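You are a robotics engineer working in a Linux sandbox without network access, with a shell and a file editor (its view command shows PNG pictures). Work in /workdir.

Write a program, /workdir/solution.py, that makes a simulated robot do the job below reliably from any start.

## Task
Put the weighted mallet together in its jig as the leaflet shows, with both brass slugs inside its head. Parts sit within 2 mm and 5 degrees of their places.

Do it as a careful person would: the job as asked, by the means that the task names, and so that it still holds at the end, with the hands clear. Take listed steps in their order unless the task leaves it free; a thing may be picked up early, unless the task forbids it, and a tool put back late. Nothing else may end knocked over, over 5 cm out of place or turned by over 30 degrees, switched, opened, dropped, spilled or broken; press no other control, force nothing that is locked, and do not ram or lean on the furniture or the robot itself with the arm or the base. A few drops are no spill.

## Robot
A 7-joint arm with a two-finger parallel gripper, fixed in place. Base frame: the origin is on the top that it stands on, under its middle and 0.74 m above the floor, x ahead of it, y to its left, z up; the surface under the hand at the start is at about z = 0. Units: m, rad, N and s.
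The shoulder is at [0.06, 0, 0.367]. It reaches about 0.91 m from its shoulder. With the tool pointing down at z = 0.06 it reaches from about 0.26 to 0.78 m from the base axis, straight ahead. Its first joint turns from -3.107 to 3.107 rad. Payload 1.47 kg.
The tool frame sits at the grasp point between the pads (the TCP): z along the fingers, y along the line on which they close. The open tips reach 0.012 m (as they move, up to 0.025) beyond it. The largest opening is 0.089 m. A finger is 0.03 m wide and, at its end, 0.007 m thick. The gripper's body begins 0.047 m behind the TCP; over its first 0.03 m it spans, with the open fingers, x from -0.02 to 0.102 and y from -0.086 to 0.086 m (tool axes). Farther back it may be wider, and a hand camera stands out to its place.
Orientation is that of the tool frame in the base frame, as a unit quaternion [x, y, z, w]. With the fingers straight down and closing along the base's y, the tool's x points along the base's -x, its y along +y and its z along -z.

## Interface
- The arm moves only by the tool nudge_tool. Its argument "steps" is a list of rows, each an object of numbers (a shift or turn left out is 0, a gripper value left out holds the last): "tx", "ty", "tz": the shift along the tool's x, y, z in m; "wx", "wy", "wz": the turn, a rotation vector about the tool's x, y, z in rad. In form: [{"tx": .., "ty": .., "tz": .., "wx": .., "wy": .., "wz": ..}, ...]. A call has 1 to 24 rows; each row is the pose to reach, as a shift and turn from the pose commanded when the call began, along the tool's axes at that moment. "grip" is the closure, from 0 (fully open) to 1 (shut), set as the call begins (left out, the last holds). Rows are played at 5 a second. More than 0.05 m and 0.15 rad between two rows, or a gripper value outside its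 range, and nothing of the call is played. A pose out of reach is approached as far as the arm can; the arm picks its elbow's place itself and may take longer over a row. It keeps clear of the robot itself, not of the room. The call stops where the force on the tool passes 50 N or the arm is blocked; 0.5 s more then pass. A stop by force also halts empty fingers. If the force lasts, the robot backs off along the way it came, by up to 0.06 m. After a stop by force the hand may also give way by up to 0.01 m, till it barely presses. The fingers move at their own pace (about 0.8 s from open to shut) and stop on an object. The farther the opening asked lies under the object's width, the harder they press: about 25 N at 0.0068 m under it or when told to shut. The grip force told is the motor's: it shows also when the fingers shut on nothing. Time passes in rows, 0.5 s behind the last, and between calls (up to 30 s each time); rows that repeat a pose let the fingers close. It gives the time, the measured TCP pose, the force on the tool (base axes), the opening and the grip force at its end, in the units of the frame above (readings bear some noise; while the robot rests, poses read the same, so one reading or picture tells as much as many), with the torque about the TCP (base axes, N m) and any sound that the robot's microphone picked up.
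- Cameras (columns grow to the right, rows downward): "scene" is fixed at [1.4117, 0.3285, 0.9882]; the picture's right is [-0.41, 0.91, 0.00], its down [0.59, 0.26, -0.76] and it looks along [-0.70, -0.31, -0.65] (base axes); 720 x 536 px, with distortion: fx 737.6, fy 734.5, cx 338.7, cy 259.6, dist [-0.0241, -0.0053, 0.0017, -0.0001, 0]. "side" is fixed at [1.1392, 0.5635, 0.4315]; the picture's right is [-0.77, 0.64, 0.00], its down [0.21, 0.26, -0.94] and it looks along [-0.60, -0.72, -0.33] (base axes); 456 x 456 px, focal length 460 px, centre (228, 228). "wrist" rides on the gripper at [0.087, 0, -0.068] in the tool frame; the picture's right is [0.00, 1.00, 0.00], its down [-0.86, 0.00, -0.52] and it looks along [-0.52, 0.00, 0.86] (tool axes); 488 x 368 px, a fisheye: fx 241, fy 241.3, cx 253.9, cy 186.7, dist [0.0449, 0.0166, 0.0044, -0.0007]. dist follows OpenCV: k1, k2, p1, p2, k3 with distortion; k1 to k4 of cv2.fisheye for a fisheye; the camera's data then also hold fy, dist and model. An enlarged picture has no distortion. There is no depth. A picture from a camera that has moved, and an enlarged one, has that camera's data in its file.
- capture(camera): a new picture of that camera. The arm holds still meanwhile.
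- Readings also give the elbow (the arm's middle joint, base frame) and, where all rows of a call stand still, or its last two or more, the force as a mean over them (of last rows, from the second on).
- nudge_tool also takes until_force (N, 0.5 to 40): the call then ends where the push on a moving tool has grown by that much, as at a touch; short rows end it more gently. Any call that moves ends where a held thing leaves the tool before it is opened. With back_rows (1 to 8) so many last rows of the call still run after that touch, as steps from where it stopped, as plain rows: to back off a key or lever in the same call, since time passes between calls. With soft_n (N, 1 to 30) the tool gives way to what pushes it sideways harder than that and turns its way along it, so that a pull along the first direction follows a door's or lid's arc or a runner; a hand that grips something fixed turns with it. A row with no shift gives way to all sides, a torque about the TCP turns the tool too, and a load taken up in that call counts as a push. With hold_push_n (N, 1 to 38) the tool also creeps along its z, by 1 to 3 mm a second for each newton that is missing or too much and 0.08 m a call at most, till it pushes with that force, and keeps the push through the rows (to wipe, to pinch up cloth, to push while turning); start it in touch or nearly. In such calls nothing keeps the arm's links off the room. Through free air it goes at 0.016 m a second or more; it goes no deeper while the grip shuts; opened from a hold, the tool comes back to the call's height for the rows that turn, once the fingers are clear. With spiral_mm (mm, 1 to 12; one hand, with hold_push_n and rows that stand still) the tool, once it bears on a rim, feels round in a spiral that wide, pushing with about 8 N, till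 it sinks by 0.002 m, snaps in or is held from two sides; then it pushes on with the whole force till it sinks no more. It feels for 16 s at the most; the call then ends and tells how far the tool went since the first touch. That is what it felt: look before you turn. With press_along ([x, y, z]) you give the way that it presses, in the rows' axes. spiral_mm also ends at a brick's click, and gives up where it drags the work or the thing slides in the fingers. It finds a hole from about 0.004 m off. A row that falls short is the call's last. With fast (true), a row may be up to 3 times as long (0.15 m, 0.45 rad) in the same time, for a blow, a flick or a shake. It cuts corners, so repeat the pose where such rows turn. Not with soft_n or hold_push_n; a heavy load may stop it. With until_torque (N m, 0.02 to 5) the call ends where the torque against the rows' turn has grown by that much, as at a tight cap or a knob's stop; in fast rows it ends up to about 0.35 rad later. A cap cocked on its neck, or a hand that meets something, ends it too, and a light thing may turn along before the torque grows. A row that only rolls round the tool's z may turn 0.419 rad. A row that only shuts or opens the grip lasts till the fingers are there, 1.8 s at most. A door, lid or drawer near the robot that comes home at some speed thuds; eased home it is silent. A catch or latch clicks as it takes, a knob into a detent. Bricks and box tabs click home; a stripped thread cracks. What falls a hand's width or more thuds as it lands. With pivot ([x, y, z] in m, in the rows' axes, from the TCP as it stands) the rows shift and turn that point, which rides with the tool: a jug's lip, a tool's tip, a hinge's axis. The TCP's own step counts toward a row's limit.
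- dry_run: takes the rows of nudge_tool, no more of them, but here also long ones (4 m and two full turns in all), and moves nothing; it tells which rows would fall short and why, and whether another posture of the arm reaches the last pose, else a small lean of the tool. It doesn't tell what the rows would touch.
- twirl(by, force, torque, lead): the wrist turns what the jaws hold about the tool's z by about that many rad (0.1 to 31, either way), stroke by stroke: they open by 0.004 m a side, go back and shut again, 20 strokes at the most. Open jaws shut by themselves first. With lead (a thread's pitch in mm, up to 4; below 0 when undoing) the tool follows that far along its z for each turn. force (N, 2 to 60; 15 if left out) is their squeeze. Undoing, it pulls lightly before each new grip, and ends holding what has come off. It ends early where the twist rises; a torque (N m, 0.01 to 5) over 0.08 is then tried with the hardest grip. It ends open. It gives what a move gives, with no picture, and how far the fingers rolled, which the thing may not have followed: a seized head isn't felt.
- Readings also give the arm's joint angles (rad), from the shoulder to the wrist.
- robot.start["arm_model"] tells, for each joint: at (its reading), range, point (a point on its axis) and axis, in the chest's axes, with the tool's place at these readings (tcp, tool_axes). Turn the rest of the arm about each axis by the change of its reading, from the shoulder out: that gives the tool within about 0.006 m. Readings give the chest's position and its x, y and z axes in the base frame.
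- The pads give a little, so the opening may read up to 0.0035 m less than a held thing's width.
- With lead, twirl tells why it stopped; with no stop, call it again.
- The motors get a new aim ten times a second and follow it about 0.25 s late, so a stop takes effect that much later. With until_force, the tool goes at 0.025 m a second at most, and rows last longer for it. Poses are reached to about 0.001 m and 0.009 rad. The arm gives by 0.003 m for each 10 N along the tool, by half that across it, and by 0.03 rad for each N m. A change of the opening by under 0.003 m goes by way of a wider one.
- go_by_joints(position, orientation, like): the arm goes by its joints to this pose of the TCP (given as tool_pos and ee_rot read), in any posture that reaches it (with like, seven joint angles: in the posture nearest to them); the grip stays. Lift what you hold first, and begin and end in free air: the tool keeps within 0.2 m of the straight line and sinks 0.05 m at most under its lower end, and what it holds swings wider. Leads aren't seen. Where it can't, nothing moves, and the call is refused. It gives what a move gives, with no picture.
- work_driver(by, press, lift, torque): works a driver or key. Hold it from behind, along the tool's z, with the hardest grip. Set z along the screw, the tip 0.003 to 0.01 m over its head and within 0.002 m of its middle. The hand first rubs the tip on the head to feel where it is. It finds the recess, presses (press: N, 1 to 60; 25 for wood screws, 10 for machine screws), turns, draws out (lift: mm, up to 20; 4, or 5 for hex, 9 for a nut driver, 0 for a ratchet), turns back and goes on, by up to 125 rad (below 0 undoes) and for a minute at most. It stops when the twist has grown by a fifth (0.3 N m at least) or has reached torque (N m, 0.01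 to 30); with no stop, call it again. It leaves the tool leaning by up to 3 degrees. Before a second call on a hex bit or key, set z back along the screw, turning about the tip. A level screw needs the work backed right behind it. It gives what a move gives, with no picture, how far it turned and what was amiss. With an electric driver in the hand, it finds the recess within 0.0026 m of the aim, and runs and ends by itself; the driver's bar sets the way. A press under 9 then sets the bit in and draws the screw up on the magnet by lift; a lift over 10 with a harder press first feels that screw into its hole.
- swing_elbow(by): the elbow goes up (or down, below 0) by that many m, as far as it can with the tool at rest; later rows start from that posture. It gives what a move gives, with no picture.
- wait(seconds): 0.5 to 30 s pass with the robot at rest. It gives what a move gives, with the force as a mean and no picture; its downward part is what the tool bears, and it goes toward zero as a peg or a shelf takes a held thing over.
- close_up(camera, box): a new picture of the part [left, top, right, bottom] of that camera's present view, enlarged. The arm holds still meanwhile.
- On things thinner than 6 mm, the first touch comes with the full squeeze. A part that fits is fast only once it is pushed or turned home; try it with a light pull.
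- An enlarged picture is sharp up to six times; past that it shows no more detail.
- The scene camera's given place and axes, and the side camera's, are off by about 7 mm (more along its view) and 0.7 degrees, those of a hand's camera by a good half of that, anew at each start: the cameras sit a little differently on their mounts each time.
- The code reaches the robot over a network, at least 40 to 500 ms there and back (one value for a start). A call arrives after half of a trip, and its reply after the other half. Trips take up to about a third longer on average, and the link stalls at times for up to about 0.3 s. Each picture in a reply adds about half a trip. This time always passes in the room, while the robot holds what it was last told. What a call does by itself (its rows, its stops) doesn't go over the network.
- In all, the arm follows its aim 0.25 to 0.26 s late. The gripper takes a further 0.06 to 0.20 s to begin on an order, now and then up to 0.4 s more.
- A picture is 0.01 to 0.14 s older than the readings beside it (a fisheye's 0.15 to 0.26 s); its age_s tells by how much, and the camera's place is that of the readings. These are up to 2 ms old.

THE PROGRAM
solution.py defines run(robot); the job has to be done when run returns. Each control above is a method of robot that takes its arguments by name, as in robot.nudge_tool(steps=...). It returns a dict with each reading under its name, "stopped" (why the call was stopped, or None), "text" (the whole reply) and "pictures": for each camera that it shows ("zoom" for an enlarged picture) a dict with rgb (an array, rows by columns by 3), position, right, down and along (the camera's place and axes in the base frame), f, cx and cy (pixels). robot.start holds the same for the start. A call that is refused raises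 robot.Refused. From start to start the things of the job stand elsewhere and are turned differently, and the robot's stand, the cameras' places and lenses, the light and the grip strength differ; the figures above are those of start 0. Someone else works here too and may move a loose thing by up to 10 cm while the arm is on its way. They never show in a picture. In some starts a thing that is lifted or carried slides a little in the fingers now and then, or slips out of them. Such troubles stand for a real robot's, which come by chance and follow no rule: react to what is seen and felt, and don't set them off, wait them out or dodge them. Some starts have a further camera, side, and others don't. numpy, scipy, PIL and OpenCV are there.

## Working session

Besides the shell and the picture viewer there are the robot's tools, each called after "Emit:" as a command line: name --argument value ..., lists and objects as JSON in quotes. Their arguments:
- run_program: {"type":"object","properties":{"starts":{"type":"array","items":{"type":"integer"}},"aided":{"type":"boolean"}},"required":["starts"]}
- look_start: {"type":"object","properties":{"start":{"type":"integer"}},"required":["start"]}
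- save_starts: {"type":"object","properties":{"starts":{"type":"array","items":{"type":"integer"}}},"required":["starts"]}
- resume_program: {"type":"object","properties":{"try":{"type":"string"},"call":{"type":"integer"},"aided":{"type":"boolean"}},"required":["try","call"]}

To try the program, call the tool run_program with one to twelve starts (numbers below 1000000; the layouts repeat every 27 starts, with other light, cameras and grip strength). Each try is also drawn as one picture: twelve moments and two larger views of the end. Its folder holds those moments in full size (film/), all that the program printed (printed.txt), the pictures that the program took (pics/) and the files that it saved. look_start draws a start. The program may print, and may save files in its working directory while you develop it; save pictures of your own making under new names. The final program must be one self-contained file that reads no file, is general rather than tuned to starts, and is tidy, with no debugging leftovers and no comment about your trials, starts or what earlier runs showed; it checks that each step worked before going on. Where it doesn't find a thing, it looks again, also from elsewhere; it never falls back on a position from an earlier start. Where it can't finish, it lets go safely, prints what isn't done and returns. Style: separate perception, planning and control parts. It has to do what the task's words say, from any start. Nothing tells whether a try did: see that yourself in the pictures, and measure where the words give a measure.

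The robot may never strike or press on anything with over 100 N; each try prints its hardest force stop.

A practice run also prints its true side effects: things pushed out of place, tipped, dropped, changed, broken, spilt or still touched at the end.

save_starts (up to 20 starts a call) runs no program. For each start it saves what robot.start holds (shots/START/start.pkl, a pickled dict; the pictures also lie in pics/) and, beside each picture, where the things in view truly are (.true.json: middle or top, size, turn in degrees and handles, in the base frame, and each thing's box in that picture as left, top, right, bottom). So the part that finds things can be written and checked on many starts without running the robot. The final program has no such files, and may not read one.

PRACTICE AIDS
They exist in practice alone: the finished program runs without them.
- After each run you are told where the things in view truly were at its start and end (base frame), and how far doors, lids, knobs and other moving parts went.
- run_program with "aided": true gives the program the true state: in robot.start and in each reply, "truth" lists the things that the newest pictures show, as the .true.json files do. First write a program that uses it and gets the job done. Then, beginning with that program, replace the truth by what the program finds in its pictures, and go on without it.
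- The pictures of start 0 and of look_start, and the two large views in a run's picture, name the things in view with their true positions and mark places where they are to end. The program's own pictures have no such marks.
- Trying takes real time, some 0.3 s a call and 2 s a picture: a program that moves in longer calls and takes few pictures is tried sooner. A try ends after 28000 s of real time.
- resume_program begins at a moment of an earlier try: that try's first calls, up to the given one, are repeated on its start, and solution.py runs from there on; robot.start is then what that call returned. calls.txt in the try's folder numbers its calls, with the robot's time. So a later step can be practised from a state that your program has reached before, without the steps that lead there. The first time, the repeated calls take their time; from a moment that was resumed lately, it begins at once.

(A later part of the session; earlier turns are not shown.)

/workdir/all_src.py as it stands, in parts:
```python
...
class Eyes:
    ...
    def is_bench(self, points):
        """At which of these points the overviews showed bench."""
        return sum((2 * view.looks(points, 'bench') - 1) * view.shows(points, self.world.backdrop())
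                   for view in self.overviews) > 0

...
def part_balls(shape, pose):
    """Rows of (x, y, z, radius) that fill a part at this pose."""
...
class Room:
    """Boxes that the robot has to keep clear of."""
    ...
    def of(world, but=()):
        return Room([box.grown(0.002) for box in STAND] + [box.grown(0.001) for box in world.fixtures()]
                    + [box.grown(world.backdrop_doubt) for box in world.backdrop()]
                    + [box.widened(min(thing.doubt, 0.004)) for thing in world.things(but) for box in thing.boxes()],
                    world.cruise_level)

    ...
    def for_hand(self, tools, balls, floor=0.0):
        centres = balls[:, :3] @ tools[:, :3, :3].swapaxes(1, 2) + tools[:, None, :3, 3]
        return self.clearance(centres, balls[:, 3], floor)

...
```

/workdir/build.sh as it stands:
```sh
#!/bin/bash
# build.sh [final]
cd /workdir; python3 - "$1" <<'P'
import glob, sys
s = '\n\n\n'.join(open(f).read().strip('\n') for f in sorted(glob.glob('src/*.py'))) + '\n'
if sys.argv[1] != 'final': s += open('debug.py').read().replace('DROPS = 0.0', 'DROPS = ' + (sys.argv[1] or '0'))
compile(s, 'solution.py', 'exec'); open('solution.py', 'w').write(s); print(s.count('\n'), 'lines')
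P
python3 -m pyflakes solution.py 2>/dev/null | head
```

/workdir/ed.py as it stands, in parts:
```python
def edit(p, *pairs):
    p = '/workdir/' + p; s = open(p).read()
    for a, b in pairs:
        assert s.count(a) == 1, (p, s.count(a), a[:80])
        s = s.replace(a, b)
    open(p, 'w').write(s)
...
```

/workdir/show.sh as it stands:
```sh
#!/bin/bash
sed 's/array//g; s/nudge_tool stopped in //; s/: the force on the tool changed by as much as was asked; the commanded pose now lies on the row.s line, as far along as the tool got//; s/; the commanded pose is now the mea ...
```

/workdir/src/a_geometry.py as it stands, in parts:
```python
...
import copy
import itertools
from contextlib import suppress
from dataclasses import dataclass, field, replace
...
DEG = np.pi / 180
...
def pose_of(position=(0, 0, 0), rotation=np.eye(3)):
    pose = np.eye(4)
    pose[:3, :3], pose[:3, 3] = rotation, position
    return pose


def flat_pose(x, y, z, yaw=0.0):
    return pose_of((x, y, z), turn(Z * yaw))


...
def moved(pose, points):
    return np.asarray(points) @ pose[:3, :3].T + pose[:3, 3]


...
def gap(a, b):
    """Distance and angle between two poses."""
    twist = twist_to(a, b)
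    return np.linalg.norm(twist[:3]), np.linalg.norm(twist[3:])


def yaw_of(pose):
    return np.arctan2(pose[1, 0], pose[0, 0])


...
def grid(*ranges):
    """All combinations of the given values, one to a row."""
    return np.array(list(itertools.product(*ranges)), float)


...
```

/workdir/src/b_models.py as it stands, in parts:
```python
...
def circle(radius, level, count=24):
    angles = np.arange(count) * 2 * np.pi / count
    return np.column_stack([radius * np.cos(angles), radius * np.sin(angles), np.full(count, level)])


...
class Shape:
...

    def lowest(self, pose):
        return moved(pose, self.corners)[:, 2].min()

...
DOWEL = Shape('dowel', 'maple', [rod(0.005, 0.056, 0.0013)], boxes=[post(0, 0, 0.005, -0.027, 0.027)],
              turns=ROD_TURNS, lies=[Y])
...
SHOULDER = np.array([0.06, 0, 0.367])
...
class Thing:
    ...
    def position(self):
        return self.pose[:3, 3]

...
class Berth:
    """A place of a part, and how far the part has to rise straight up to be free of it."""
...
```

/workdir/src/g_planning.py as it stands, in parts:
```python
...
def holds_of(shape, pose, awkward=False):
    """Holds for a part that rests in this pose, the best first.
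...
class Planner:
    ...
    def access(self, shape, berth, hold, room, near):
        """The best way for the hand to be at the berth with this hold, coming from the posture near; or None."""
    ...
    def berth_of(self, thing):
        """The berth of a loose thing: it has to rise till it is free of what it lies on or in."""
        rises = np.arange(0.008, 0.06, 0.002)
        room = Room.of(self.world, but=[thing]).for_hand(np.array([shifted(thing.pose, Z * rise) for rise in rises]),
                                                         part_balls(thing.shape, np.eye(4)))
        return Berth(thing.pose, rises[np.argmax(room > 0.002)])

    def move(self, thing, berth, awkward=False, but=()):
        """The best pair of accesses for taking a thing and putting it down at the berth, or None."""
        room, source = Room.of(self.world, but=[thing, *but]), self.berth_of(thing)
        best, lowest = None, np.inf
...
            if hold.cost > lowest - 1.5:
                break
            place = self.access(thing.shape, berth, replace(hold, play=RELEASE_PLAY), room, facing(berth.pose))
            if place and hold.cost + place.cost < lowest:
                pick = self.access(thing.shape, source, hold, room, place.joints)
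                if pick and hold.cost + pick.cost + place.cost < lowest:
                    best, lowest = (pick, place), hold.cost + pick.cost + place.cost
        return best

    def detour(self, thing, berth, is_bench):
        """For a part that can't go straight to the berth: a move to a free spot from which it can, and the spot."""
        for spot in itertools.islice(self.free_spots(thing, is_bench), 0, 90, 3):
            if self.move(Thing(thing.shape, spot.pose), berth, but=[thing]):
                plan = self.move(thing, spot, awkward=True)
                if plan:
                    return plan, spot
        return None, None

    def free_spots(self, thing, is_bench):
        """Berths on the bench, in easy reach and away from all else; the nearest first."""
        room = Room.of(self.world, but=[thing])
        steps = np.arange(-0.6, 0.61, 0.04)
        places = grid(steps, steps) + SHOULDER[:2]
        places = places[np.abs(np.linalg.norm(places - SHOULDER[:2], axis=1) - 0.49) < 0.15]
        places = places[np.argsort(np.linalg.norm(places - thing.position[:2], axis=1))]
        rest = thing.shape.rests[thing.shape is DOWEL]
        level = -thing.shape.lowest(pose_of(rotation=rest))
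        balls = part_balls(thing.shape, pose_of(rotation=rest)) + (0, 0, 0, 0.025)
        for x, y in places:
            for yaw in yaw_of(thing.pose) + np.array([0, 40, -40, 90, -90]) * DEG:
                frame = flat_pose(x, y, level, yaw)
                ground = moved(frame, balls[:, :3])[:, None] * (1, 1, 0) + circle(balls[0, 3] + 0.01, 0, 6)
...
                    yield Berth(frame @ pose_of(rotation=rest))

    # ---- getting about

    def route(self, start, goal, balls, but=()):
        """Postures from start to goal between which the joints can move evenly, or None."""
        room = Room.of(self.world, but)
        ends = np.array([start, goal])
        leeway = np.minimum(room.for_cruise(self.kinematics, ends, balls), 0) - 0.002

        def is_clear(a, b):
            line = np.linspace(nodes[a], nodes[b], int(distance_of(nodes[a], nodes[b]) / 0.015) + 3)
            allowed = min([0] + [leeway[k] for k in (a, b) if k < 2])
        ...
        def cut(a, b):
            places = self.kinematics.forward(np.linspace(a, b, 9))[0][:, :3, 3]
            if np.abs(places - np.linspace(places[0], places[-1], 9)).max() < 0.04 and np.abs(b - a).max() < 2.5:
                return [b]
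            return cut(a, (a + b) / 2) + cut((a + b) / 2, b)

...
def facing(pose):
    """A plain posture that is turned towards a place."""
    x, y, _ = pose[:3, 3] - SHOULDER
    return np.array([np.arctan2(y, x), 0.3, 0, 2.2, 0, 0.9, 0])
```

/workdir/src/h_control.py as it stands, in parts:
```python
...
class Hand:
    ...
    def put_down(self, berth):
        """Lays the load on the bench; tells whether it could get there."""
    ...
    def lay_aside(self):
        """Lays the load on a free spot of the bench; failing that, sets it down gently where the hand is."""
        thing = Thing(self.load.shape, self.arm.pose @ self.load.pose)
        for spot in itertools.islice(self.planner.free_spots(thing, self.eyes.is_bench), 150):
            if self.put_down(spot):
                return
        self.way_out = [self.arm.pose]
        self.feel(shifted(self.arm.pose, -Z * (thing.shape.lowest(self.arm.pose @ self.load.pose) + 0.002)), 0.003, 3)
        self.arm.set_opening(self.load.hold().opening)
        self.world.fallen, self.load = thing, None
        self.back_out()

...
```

```bash
cd /workdir && python3 - <<'E'
from ed import *
edit('src/g_planning.py',
('def move(self, thing, berth, awkward=False, but=()):', 'def move(self, thing, berth, holds=None, but=()):'),
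('for hold in holds_of(thing.shape, thing.pose, awkward):', 'for hold in holds or holds_of(thing.shape, thing.pose):'))
cut('src/g_planning.py', '    def detour(', '    # ---- getting about', '''    def detour(self, thing, berth, is_bench):
        """For a part that can't go straight to the berth: a move to a free spot, and the spot.

        If possible it is laid so that it can go on from there; else it is only got out of its corner.
        """
        shape, room, source = thing.shape, Room.of(self.world, but=[thing]), self.berth_of(thing)
        holds = holds_of(shape, thing.pose, awkward=True)
        can_take = functools.cache(lambda hold: self.access(shape, source, hold, room, facing(thing.pose)))
        if not any(map(can_take, holds)):
            return None, None
        rests = [shape.rests[shape is DOWEL], shape.rest_of(thing.pose)]
        for is_last_leg, rest in zip((True, False), rests):
            for spot in itertools.islice(self.free_spots(thing, rest, is_bench), 0, 60, 3):
                is_help = is_last_leg or gap(spot.pose, thing.pose)[0] > 0.07
                plan = is_help and self.move(thing, spot, filter(can_take, holds))
                if plan and (not is_last_leg or self.move(Thing(shape, spot.pose), berth, but=[thing])):
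                    return plan, spot
        return None, None

    def free_spots(self, thing, rest, is_bench):
        """Berths on the bench for a part that rests so: in easy reach and away from all else, the nearest first."""
        room = Room.of(self.world, but=[thing])
        steps = np.arange(-0.6, 0.61, 0.04)
        places = grid(steps, steps) + SHOULDER[:2]
        places = places[np.abs(np.linalg.norm(places - SHOULDER[:2], axis=1) - 0.49) < 0.15]
        places = places[np.argsort(np.linalg.norm(places - thing.position[:2], axis=1))]
        lying = pose_of(rotation=rest)
        balls = part_balls(thing.shape, lying) + (0, 0, 0, 0.025 + 0.015 * thing.shape.is_round)
        yaws = [0] if thing.shape.is_round and rest[2, 2] > 0.7 else np.array([0, 40, -40, 90, -90]) * DEG
        for (x, y), yaw in itertools.product(places, yaws):
            frame = flat_pose(x, y, -thing.shape.lowest(lying), yaw_of(thing.pose) + yaw)
            ground = moved(frame, balls[:, :3])[:, None] * (1, 1, 0) + circle(balls[0, 3] + 0.01, 0, 6)
            if room.for_hand(frame[None], balls, -1)[0] > 0 and is_bench(ground.reshape(-1, 3)).all():
                yield Berth(frame @ lying)

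''')
edit('src/a_geometry.py', ('import itertools\n', 'import functools\nimport itertools\n'))
edit('src/b_models.py', ('''    def lowest(self, pose):''', '''    def rest_of(self, pose):
        """The way of resting that is nearest to this pose."""
        return max(self.rests, key=lambda rest: abs(rest[2] @ pose[2, :3]))

    def lowest(self, pose):'''))
edit('src/h_control.py', ('''        for spot in itertools.islice(self.planner.free_spots(thing, self.eyes.is_bench), 150):
            if self.put_down(spot):
                return
''', '''        for rest in thing.shape.rests:
            spots = itertools.islice(self.planner.free_spots(thing, rest, self.eyes.is_bench), 60)
            if any(self.put_down(spot) for spot in spots):
                return
'''))
E
(timeout 500 python3 t_plan.py lie 0 12 > v/p1.txt 2>&1 &  timeout 500 python3 t_plan.py 3 4 > v/p2.txt 2>&1; wait); cat v/p1.txt v/p2.txt; ./build.sh 0
```

```text
0: do:20>70/3 do:20>70/3 do:20>70/4 do:20>70/3 sl[via t30 sq1]:0>0/2 sl[via t30 sq1]:0>0/2 t 54
12: do:20>70/4 do:30>60/5 do:60>30/6 do[via t55 sq1]:20>70/3 sl:FAIL[via t40 sq1][0.26 0.28] sl:FAIL[via t40 sq1][ 0.38 -0.12] t 73
3: ch:0>0/1 do:0>0/2 do:0>0/2 do:0>0/1 do:0>0/1 co:0>0/1 co:0>0/1 sl:40>40/4 sl:20>20/3 ha[via t22 sq0]:0>0/1 ch:0>0/2 t 24
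4: ch:10>10/1 do:20>20/2 do:20>20/2 do:20>20/2 do:20>20/5 co:30>30/3 co:0>0/1 sl:0>0/2 sl:30>30/3 ha:0>0/2 ch:0>0/1 t 52
2479 lines
```

Emit:
run_program --starts '[0,1,2]' --aided true

```text
start 0: the program ran to its end; ended at 130 s after 105 calls; force stops 0; side effects: none; picture: runs/013_start0/film.png
truly, at the start (base frame, m): mallet cheek middle [0.536, -0.022, 0.008], turned 62.0 degrees; mallet cheek middle [0.807, -0.136, 0.008], turned 98.0 degrees; mallet core middle [0.736, 0.088, 0.012], turned -143.0 degrees; brass slug middle [0.176, 0.063, 0.012], turned 96.0 degrees; mallet core middle [0.563, -0.31, 0.012], turned -51.0 degrees; brass slug middle [0.302, -0.272, 0.012], turned 56.0 degrees; maple dowel middle [0.172, -0.246, 0.033], turned -180.0 degrees; maple dowel middle [0.13, -0.246, 0.033], turned -180.0 degrees; maple dowel middle [0.088, -0.246, 0.033], turned -180.0 degrees; maple dowel middle [0.046, -0.247, 0.033], turned -180.0 degrees; mallet handle middle [0.789, -0.349, 0.012], turned 140.0 degrees; mallet leaflet middle [0.424, -0.49, 0.133], turned -178.0 degrees
truly, at the end (base frame, m): mallet cheek middle [0.52, -0.175, 0.02], turned 0.0 degrees; mallet cheek middle [0.807, -0.136, 0.008], turned 98.0 degrees; mallet core middle [0.736, 0.088, 0.012], turned -143.0 degrees; brass slug middle [0.176, 0.063, 0.012], turned 96.0 degrees; mallet core middle [0.563, -0.31, 0.012], turned -51.0 degrees; brass slug middle [0.302, -0.272, 0.012], turned 56.0 degrees; maple dowel middle [0.22, -0.321, 0.028], turned 46.0 degrees; maple dowel middle [0.13, -0.246, 0.033], turned -179.0 degrees; maple dowel middle [0.088, -0.246, 0.033], turned -179.0 degrees; maple dowel middle [0.046, -0.247, 0.033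], turned -179.0 degrees; mallet handle middle [0.789, -0.349, 0.012], turned 140.0 degrees; mallet leaflet middle [0.424, -0.49, 0.133], turned -178.0 degrees; dowel rack middle [0.109, -0.246, 0.011], turned -179.0 degrees
front right dowel: the arm does not go there (it found no way there; nothing moved)
front right dowel: the arm does not go there (it found no way there; nothing moved)
front right dowel: the arm does not go there (it found no way there; nothing moved)
front right dowel: the arm does not go there (it found no way there; nothing moved)
front right dowel: the arm does not go there (it found no way there; nothing moved)
front right dowel: the arm does not go there (it found no way there; nothing moved)
front right dowel: the arm does not go there (it found no way there; nothing moved)
front right dowel: the arm does not go there (it found no way there; nothing moved)
front right dowel: the arm does not go there (it found no way there; nothing moved)
front right dowel: the arm does not go there (it found no way there; nothing moved)
Stopped: gave up on the front right dowel.
Not done: front right dowel, rear right dowel, front left dowel, rear left dowel, right core, left core, right slug, left slug, handle, upper cheek.

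start 1: the program ran to its end; ended at 674 s after 546 calls; force stops 0; side effects: none; picture: runs/013_start1/film.png
truly, at the start (base frame, m): mallet cheek middle [0.476, 0.446, 0.008], turned 75.0 degrees; mallet cheek middle [0.775, 0.293, 0.008], turned -50.0 degrees; mallet core middle [0.627, 0.398, 0.012], turned 37.0 degrees; brass slug middle [0.316, 0.093, 0.012], turned 91.0 degrees; mallet core middle [0.627, 0.311, 0.012], turned 155.0 degrees; brass slug middle [0.135, 0.336, 0.012], turned 18.0 degrees; maple dowel middle [0.316, 0.424, 0.033], turned -159.0 degrees; maple dowel middle [0.277, 0.408, 0.033], turned -159.0 degrees; maple dowel middle [0.238, 0.393, 0.033], turned -159.0 degrees; maple dowel middle [0.199, 0.378, 0.033], turned -159.0 degrees; mallet handle middle [0.754, 0.14, 0.012], turned -171.0 degrees; dowel rack middle [0.257, 0.401, 0.011], turned -159.0 degrees
truly, at the end (base frame, m): mallet cheek middle [0.52, 0.225, 0.02], turned 0.0 degrees; mallet cheek middle [0.52, 0.224, 0.06], turned -180.0 degrees; mallet core middle [0.52, 0.186, 0.04], turned 0.0 degrees; brass slug middle [0.521, 0.263, 0.04], turned 8.0 degrees; mallet core middle [0.52, 0.263, 0.04], turned -180.0 degrees; brass slug middle [0.521, 0.185, 0.04], turned -32.0 degrees; maple dowel middle [0.539, 0.263, 0.04], turned 169.0 degrees; maple dowel middle [0.502, 0.263, 0.04], turned 169.0 degrees; maple dowel middle [0.539, 0.186, 0.04], turned 146.0 degrees; maple dowel middle [0.502, 0.186, 0.04], turned 146.0 degrees; mallet handle middle [0.419, 0.224, 0.04], turned -180.0 degrees; mallet leaflet middle [0.423, -0.039, 0.133], turned 178.0 degrees
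handle: the handle is not seen to be home
handle: the handle is not seen to be home
handle: the handle does not go in
handle: the handle is not seen to be home
The mallet is put together.

start 2: the program ran to its end; ended at 654 s after 523 calls; force stops 0; side effects: none; picture: runs/013_start2/film.png
truly, at the start (base frame, m): mallet cheek middle [0.733, -0.176, 0.008], turned -33.0 degrees; mallet cheek middle [0.778, -0.356, 0.008], turned 18.0 degrees; mallet core middle [0.737, -0.456, 0.012], turned 151.0 degrees; brass slug middle [0.585, 0.015, 0.012], turned 79.0 degrees; mallet core middle [0.633, -0.333, 0.012], turned 61.0 degrees; brass slug middle [0.233, 0.272, 0.012], turned 13.0 degrees; maple dowel middle [0.448, 0.11, 0.033], turned 141.0 degrees; maple dowel middle [0.415, 0.136, 0.033], turned 141.0 degrees; maple dowel middle [0.383, 0.162, 0.033], turned 141.0 degrees; maple dowel middle [0.35, 0.189, 0.033], turned 141.0 degrees; mallet handle middle [0.591, -0.466, 0.012], turned 124.0 degrees; mallet leaflet middle [0.247, -0.355, 0.133], turned 135.0 degrees
truly, at the end (base frame, m): mallet cheek middle [0.527, -0.209, 0.02], turned -45.0 degrees; mallet cheek middle [0.526, -0.208, 0.06], turned -45.0 degrees; mallet core middle [0.499, -0.236, 0.04], turned 135.0 degrees; brass slug middle [0.554, -0.182, 0.04], turned 79.0 degrees; mallet core middle [0.554, -0.182, 0.04], turned 135.0 degrees; brass slug middle [0.499, -0.236, 0.04], turned -77.0 degrees; maple dowel middle [0.567, -0.195, 0.04], turned 102.0 degrees; maple dowel middle [0.541, -0.168, 0.04], turned 102.0 degrees; maple dowel middle [0.512, -0.249, 0.04], turned 79.0 degrees; maple dowel middle [0.486, -0.223, 0.04], turned 79.0 degrees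; mallet handle middle [0.455, -0.138, 0.04], turned 135.0 degrees
right slug: the slug does not go in
right slug: the slug does not go in
left slug: the fingers did not close on the slug
handle: the handle is not seen to be home
The mallet is put together.
```

```bash
cd /workdir; ./show.sh 013_start0 330 | sed -n '13,30p'; echo; ./show.sh 013_start1 150 | sed -n '13,200p' | grep -v 'stop row\|measure True\|^.* take .* True' | awk '/handle/{f=1} f||/seated|release|!!/' | head -90
```

```text
52 71s take cheek True tilt 0 w 56.4 cost 0.1 
56 74s held sup 0.85 n 452 -1.1 -0.5 -0.1 -0.5 e 0.6 1.2 0.1
60 76s held sup 0.84 n 456 0.2 0.1 0. -0.4 e 1.1 0.4 0.2
64 80s held sup 0.89 n 412 -0. 0. 0.1 1.2 e 0.6 0.4 0.3
64 80s release at -0.2 0.2 20.3 F 0. -0.9 4.6
68 85s seated cheek True sup 0.92 n 412 0. -0.3 0.5 2. 3.1 -4. 
75 94s measure True sup 1.00 n 76 e 1.1 1.1 0. 
81 105s take dowel True tilt 0 w 10.0 cost 1.4 
82 105s REFUSED go_by_joints it found no way there; nothing moved 0.465 -0.337 0.167 -0.268 0.344 -0.516 2.292 -1.329 0.028 -2.292 0.115 0.952 -0.231 0.163 from 0.173 -0.245 0.143 -0.255 0.307 -1.035 2.456 -2.662 -0.581 -2.21
82 105s !! front right dowel: the arm does not go there it found no way there; nothing moved
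83 105s REFUSED go_by_joints it found no way there; nothing moved 0.465 -0.336 0.167 -0.268 0.344 -0.516 2.292 -1.328 0.027 -2.161 0.177 0.943 -0.219 0.178 from 0.173 -0.245 0.143 -0.255 0.307 -1.035 2.456 -2.662 -0.581 -2.21
83 105s !! front right dowel: the arm does not go there it found no way there; nothing moved
84 105s REFUSED go_by_joints it found no way there; nothing moved 0.465 -0.336 0.167 -0.268 0.344 -0.516 2.293 -1.328 0.026 -2.031 0.238 0.929 -0.206 0.192 from 0.173 -0.245 0.143 -0.255 0.307 -1.035 2.456 -2.662 -0.581 -2.21
84 105s !! front right dowel: the arm does not go there it found no way there; nothing moved
85 105s REFUSED go_by_joints it found no way there; nothing moved 0.465 -0.336 0.167 -0.268 0.343 -0.516 2.294 -1.328 0.025 -1.9 0.299 0.912 -0.193 0.205 from 0.173 -0.245 0.143 -0.255 0.307 -1.035 2.456 -2.662 -0.581 -2.21
85 105s !! front right dowel: the arm does not go there it found no way there; nothing moved
86 105s REFUSED go_by_joints it found no way there; nothing moved 0.465 -0.335 0.167 -0.268 0.343 -0.516 2.295 -1.328 0.024 -1.769 0.357 0.891 -0.178 0.217 from 0.173 -0.245 0.143 -0.255 0.307 -1.035 2.456 -2.662 -0.581 -2.21
86 105s !! front right dowel: the arm does not go there it found no way there; nothing moved

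66 82s release at -0.1 -0.7 19.8 F -0.5 -2.4 3.6
70 87s seated cheek True sup 0.99 n 407 0.1 0.5 -0.2 -1.4 -0.1 0.3
90 113s release at -18.4 -37.9 39.6 F -0.3 -0.5 2.2
93 116s seated dowel True sup 1.00 n 78 0.4 -0.6 0.6 -1.3 -0.1 0. 
113 141s release at 19.6 -37.2 39.7 F -0.5 0.7 3.5
116 144s seated dowel True sup 1.00 n 80 0.1 -0.5 0.5 1.2 -5.8 0. 
136 170s release at -17.3 38.8 39.6 F -0.4 -0.2 1.7
139 173s seated dowel True sup 0.99 n 80 -0.6 0.4 0.6 1.1 -2.7 0. 
160 202s release at 18.2 39.3 39.9 F -2. 0.9 2.6
163 206s seated dowel True sup 1.00 n 78 0.5 -0.4 0.4 -2.2 0.8 0. 
184 234s release at -1.1 -37.8 39.9 F -3.1 -1.6 4.4
187 239s seated core True sup 0.91 n 297 0.9 -0.8 -0.5 1.3 -0.8 -0. 
208 267s release at -1.2 39.5 39.9 F -4.8 0.7 4.5
211 271s seated core True sup 0.87 n 308 1.1 -0.8 -0.5 0.2 1.9 1.2
231 298s release at -0.1 -37.3 52. F -0.3 -1.1 -0.5
234 302s seated slug True
256 328s release at 0.4 39.7 51.9 F 0.3 -0.7 -0.3
259 331s seated slug True
289 366s release at 101.6 1. 39.1 F 0.8 -0.5 0.1
293 370s seated handle False sup 0.96 n 258 2.5 -0.9 -0.4 -0. 1.5 -0.8
293 370s !! handle: the handle is not seen to be home
298 373s seated handle False sup 0.97 n 201 2.6 -1.2 -0. -0. -0. -1.5
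303 378s seated handle False sup 1.00 n 191 2.2 -1.1 0.2 -0.1 -0.3 -0.2
306 382s suspects wrist handle 0.379 0.201 0.56 0.553 0.571 0.187 -0.115 0.188
319 397s fallen handle True sup 0.97 n 298 jig 99.7 1.3 40.3 tilt 1 e 0.7 -0.8 0.3 true tilt 0 cpu 5.6
324 411s scan wrist cpu 0.1 +handle0.421 0.223 e 0.7 -0.8 0.3
335 422s held sup 0.99 n 215 -1.7 -0.1 0.8 -2.1 e -0.7 -0.1 -0.8
339 424s held sup 1.00 n 214 -0.2 0. -0.2 2.3 e 0.2 -0.1 -0.6 -1.6 -38.2 -1.1 39.8
343 430s held sup 1.00 n 203 -1.4 0.1 0.8 -5. e -2. 0.4 -1.2
343 430s release at 101.5 0.1 38.8 F -0.7 -0.3 0.5
347 435s seated handle False sup 0.98 n 255 2.5 -0.3 -0.3 0. 1.9 -2.4
347 435s !! handle: the handle is not seen to be home
352 438s seated handle False sup 0.97 n 203 2.9 -0.6 -0. 0.2 0.2 -1.8
357 443s seated handle False sup 1.00 n 196 2.6 -0.4 0.2 -0.1 -0.6 -0.3
360 448s suspects wrist handle 0.378 0.201 0.561 0.553 0.57 0.187 -0.115 0.187
373 463s fallen handle True sup 0.98 n 305 jig 99.4 0.9 40.3 tilt 2 e 0. -0.3 0.3 true tilt 0 cpu 5.5
378 477s scan wrist cpu 0.0 +handle0.421 0.224 e 0. -0.3 0.3
389 488s held sup 0.96 n 221 -1.5 0.1 0.5 0.2 e -0.5 -0.6 -0.6
393 490s held sup 1.00 n 224 -0.5 -0.2 0. -2.2 e -0.3 0.1 -0.4 -1.2 -38. -1. 39.6
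399 496s held sup 0.99 n 228 -0.1 -0. -0.4 48.2 e -0.6 -0.4 -0.7 -1.3 -38. -1.1 39.7
405 503s held sup 0.98 n 231 -0.5 0.1 -0.6 40.1 e -0.4 0.2 -0.5 -1.2 -37.9 -1. 39.8
411 510s held sup 0.99 n 239 -1.2 0. -1.2 111.6 e -1. -0.4 -0.4 -1.6 -38.2 -1.5 39.8
417 516s held sup 0.95 n 254 -1.6 0.1 -0.4 115.4 e -1.8 0.1 -0.8 -1.6 -38. -1.3 40. 
423 524s refit sup 0.13
423 524s held sup 0.07 n 154 None -1.6 -38. -1.3 40. 
426 531s !! handle: the handle does not go in
431 536s held sup 0.96 n 253 0.7 -0.2 0. -52.7 e -1.7 0.1 -0.4
435 538s held sup 0.96 n 251 0.3 0.1 -0.1 1.4 e -0.8 -0.2 -0.3 -1.3 -38. -1.3 39.8
441 545s held sup 0.98 n 270 -1.1 -0.1 -0.5 105.6 e -1.8 -0.5 -0.4 -1.6 -38.1 -1.6 39.6
447 551s refit sup 0.11
447 551s held sup 0.11 n 146 None -1.6 -38.1 -1.6 39.6
453 560s refit sup 0.14
453 560s held sup 0.12 n 121 None -1.6 -38.1 -1.6 39.6
457 568s held sup 0.98 n 214 -1.2 -0. 0.3 4.4 e -2. -0.6 -0.2
457 568s release at 102.5 0.1 39.8 F 0.2 0.6 0.1
461 571s seated handle False sup 1.00 n 233 2.2 -0.1 -0.7 -0. 3.4 -0.8
461 571s !! handle: the handle is not seen to be home
466 575s seated handle False sup 0.97 n 235 2.9 -0.2 -0.1 -0. 1.2 0.3
471 580s seated handle False sup 1.00 n 197 2.3 -0.1 0.1 -0. -0.7 1.1
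474 583s suspects wrist handle 0.378 0.202 0.56 0.553 0.57 0.187 -0.12 0.183
487 598s fallen handle True sup 0.95 n 303 jig 99.5 0.5 40.1 tilt 1 e 1. -0.9 0.1 true tilt 0 cpu 5.0
492 612s scan wrist cpu 0.1 +handle0.421 0.224 e 1. -0.9 0.1
503 623s held sup 1.00 n 220 -1.7 -0.2 0.4 1.8 e -0.6 -0.1 -0.7
507 625s held sup 1.00 n 223 0.2 -0. 0.5 -0.3 e -0.6 0. -0.4 -1.7 -38.3 -1.6 38.7
511 631s held sup 0.99 n 220 -1.4 -0.1 0.6 -1.8 e -1.1 -0.2 -1.1
511 631s release at 102.6 0.7 38.9 F 0.9 0.4 0. 
515 634s seated handle True sup 0.93 n 259 1.5 -0.8 -0.3 0.1 1.6 -1.1
531 657s held sup 0.85 n 367 0.6 -0.7 0.3 -2. e 0.9 -0.9 0.4
535 659s held sup 0.92 n 369 -0.1 0.3 0.5 2.6 e 0.3 -0.5 0.1
539 664s refit sup 0.79
539 664s held sup 0.79 n 259 -0.1 -0.2 -0.1 -2.4 e 0.6 -0.8 0.1
539 664s release at -0.2 0.2 60.1 F -0.3 -0.4 1.8
543 668s seated cheek True sup 0.84 n 328 -0.2 -0.5 -0.4 3.7 3.6 1.9
546 674s !! The mallet is put together.
546 674s end real 770 cpu 81
```

```bash
cd /workdir && ./show.sh 013_start1 150 | grep 'held.* e .* .* .* .* .*' | head -8 | cut -d' ' -f1,4-; echo; ./show.sh 013_start2 150 | sed -n '13,400p' | grep -v 'measure True\|^.* take .* True' | awk '/take slug|right slug/{f=1} {print}' | sed 's/ sup / /' | sed -n '1,200p' | grep -v 'scan' | awk 'NR<=4 || /release|seated|!!|stop|refit/ || NF>14' | head -100
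```

```text
87 sup 0.97 n 79 -0. -0.1 -0. 0.2 e 0.5 -0.4 0.1 -0.1 -0.4
110 sup 1.00 n 49 0.1 -0.5 -0.6 -11.7 e 0. -0.5 0.3 0.6 0.4
133 sup 0.98 n 50 0.4 0. -0.1 -1.4 e 1.1 -0.5 0.4 0.3 0.3
157 sup 0.95 n 79 0.5 0.2 -0.6 -4.8 e 0. -0.7 -0.3 0.4 -0.1
180 sup 0.95 n 302 -0.2 -0. 0.4 -0.2 e -0.2 -0.1 -0.8 -0.4 0.3
204 sup 0.95 n 293 0.3 0. 0. 0.3 e 0.3 -0.8 -0.5 -2.2 0.3
228 sup 0.51 n 75 -0.5 0.3 0.6 10.5 e 1.1 -0.2 -0.2 -0.8 -37.6
253 sup 0.75 n 48 -0.3 0. -0.2 -2. e 1.4 -0.7 0.6 -1.1 39.3

62 79s held 0.92 n 413 -0.6 0.4 0.1 -1.2 e 0.3 0.2 -0.3
66 81s held 0.93 n 414 -0. -0.1 -0. 0.4 e 0.1 -0.1 -0. 
68 85s stop row 8 F -0.6 0.8 -0.9
72 88s held 0.95 n 413 0.4 0.5 -0. 12.8 e 0.1 -0.1 0. 
76 92s release at -0.4 0.2 19.8 F 0. 0.7 0.2
80 96s seated cheek True 0.99 n 402 0.1 -0.2 -0.1 0.5 -0.4 4.3
98 119s held 1.00 n 48 -0.1 -0.1 0.2 -3.6 e 1.3 -0.2 1.3 0.4 0.3
101 124s release at -18.5 -39.1 40.5 F -0.1 0.1 2.6
104 128s seated dowel True 1.00 n 77 0.6 0.2 0.5 1.3 4.6 -0. 
121 149s held 1.00 n 47 0.4 -0.1 -0. -4.1 e 0.6 -0. 0.3 -0.2 -0.1
124 153s release at 17.9 -37.9 40.3 F -1.1 0.3 3.8
127 158s seated dowel True 1.00 n 79 -0.1 -1. 0.2 -0.6 -1.7 0. 
145 181s held 0.98 n 50 0. 0.2 -0.3 -0.2 e 0.4 -0.5 1.5 -0. 0.7
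148 186s release at -18.7 38. 40.9 F -0.6 -0.2 3.7
151 189s seated dowel True 1.00 n 79 0.3 0.2 0.5 0.7 1.2 0. 
170 215s held 1.00 n 52 0.6 0.1 -0.4 -8.3 e 1.1 -0.7 0.8 0.1 -0.3
173 220s release at 17.7 37.6 41.2 F -2.1 1.1 4.5
176 224s seated dowel True 1.00 n 78 0.6 0.3 0.4 1.1 2.7 0. 
194 247s held 0.98 n 292 0. 0.3 0.3 1.4 e -0.1 0.7 -0.1 0.4 0.1
198 255s release at -0.1 -38.8 40.1 F -0.1 -0.1 2.9
201 258s seated core True 0.94 n 298 0.5 -0.1 -0.3 1.6 1.5 2.7
218 278s fallen core True 0.74 n 659 jig -323.2 26.4 12. tilt 0 e -0.2 0.3 -0. true tilt 0 cpu 2.2
234 308s refit 0.73
237 310s held 0.87 n 293 0.2 0.3 0.2 -1.1 e 0.5 0.1 -0.3 0.4 0.1
241 318s refit 0.78
241 318s release at -0.1 38.6 39.7 F -0.2 -0.3 5.5
244 323s seated core True 0.94 n 314 -0. -0.1 -0.6 -0.6 1. 2.4
262 346s held 0.70 n 57 -0.2 -0. -0.1 -1.9 e 0.5 -0.7 1.1 -2.8 -38.5
264 350s stop row 7 F 0.2 0.3 0.2
267 352s held 0.66 n 71 -0.3 -0.5 0.6 21.3 e 0.9 0.4 0.1 -4. -39.4
269 355s stop row 7 F -0.3 0.6 0.0
272 357s held 0.67 n 57 0.1 0.6 -0.3 0.4 e 0.5 -0.3 1. -5.3 -39.1
274 361s stop row 7 F -0.7 1.2 1.4
277 363s held 0.70 n 74 -0.7 -0.4 0.6 17.1 e 0.7 1. -0.5 -7.8 -39.1
279 367s stop row 7 F -0.5 0.4 1.2
282 369s held 0.66 n 74 -0.1 0. 0.4 14.5 e -0.3 1.1 0.1 -7.8 -39.1
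284 372s stop row 7 F 0.0 0.3 -0.6
287 374s held 0.67 n 57 -0.1 0.6 -0. -3.3 e 0.4 0.8 0.2 -7.8 -39.1
289 378s stop row 7 F -1.7 0.8 1.4
290 379s !! right slug: the slug does not go in
297 385s held 0.68 n 56 0.5 0.4 0.3 3.9 e 0.4 0.3 -0.7 -7.5 -38.2
299 388s stop row 7 F -0.1 0.2 1.1
302 390s held 0.69 n 61 -0.4 -0.5 -0.5 12. e -0.2 0.9 -0. -7.5 -38.2
304 394s stop row 7 F -1.4 0.4 0.4
307 396s held 0.69 n 58 0.1 0.2 0.1 -0.5 e 0.2 0.5 -0.1 -7.8 -38.9
309 399s stop row 7 F -0.7 1.0 0.1
312 401s held 0.67 n 73 -0.6 -0.5 0.5 6. e -0.2 0.5 -0. -7.6 -39.2
314 405s stop row 7 F -1.1 0.0 0.6
317 407s held 0.72 n 74 -0.1 0.1 -0.2 10. e 0.3 0.4 -1. -8.4 -39.2
319 410s stop row 7 F -1.3 0.3 0.7
322 413s held 0.67 n 57 0.4 0.4 -0.3 2.3 e 0.1 0.4 -0.5 -8.4 -39.2
324 416s stop row 6 F -2.0 1.2 1.3
325 417s !! right slug: the slug does not go in
332 423s held 0.68 n 53 0.3 -0.1 -0.3 4.9 e 0.3 -0.3 0.4 -2.1 -39. 
334 426s stop row 7 F 0.3 -0.2 -0.1
337 428s held 0.70 n 57 -0.2 -0.1 0. 2.4 e 0.3 0.7 -0.1 -0.8 -39.2
340 433s release at -0.2 -39.3 52. F -0.5 -0.1 1.1
343 436s seated slug True
355 453s !! left slug: the fingers did not close on the slug
378 481s held 0.71 n 69 -0.3 -0.4 0.3 24.8 e -0. 0.7 0.8 -0.1 38.6
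381 485s release at 0.1 40.2 52.3 F 0.6 0.4 0.7
384 488s seated slug True
404 512s held 0.99 n 206 -0.3 0.3 0.3 1.3 e 0.5 0.4 -1.6 -1.3 -37.8 -0.3 40.2
406 516s stop row 7 F -0.1 0.0 -0.6
410 518s held 0.98 n 209 0.1 -0.2 -0.3 18.8 e 0.6 1. -1.4 -1.3 -37.9 -0.5 39.9
414 524s release at 102.6 1.9 39.8 F 0.6 -0.4 0.6
418 528s seated handle False 0.83 n 259 -0.5 -2.2 -0.2 1. 0.9 -0. 
418 528s !! handle: the handle is not seen to be home
423 530s seated handle False 0.94 n 194 -0.5 -2.6 0. 0.1 0.4 1.2
428 536s seated handle False 0.99 n 187 -0.6 -2.4 0.2 -0.2 0. 3.1
444 555s fallen handle True 0.98 n 261 jig 100.9 2.3 40. tilt 0 e 0.4 0.6 0. true tilt 0 cpu 4.6
464 581s held 0.97 n 207 -0.1 -0.3 -0. -0.6 e 0.1 0.7 -1.2 -0.7 -37.7 -0.6 40.3
466 585s stop row 6 F 0.4 0.2 -1.5
470 587s held 0.99 n 212 0.1 0. -0.4 20.5 e 0.8 0.4 -1.1 -1.4 -38. -0.9 40.3
472 591s stop row 7 F 0.3 -0.1 -1.4
476 593s held 0.97 n 211 -0.6 0.4 0.1 19.6 e -0.4 0.6 -0.9 -1.3 -37.6 -0.6 40.5
478 597s stop row 6 F 0.6 0.9 -0.6
482 599s held 0.98 n 212 -0.2 -0.2 -0.2 3.2 e 0.3 0.9 -0.6 -1.3 -37.7 -0.5 40.3
486 605s release at 102.3 0.3 39.9 F -0.6 -0.4 0.9
490 608s seated handle True 0.86 n 257 1.1 -1.4 -0.3 1.2 1.1 1.5
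507 635s refit 0.76
515 643s release at 0.7 -0.4 59.8 F -1.3 0. 3.2
519 647s seated cheek True 0.85 n 318 -0.4 0.2 0.1 -2.6 -3.6 1.1
523 654s !! The mallet is put together.
```

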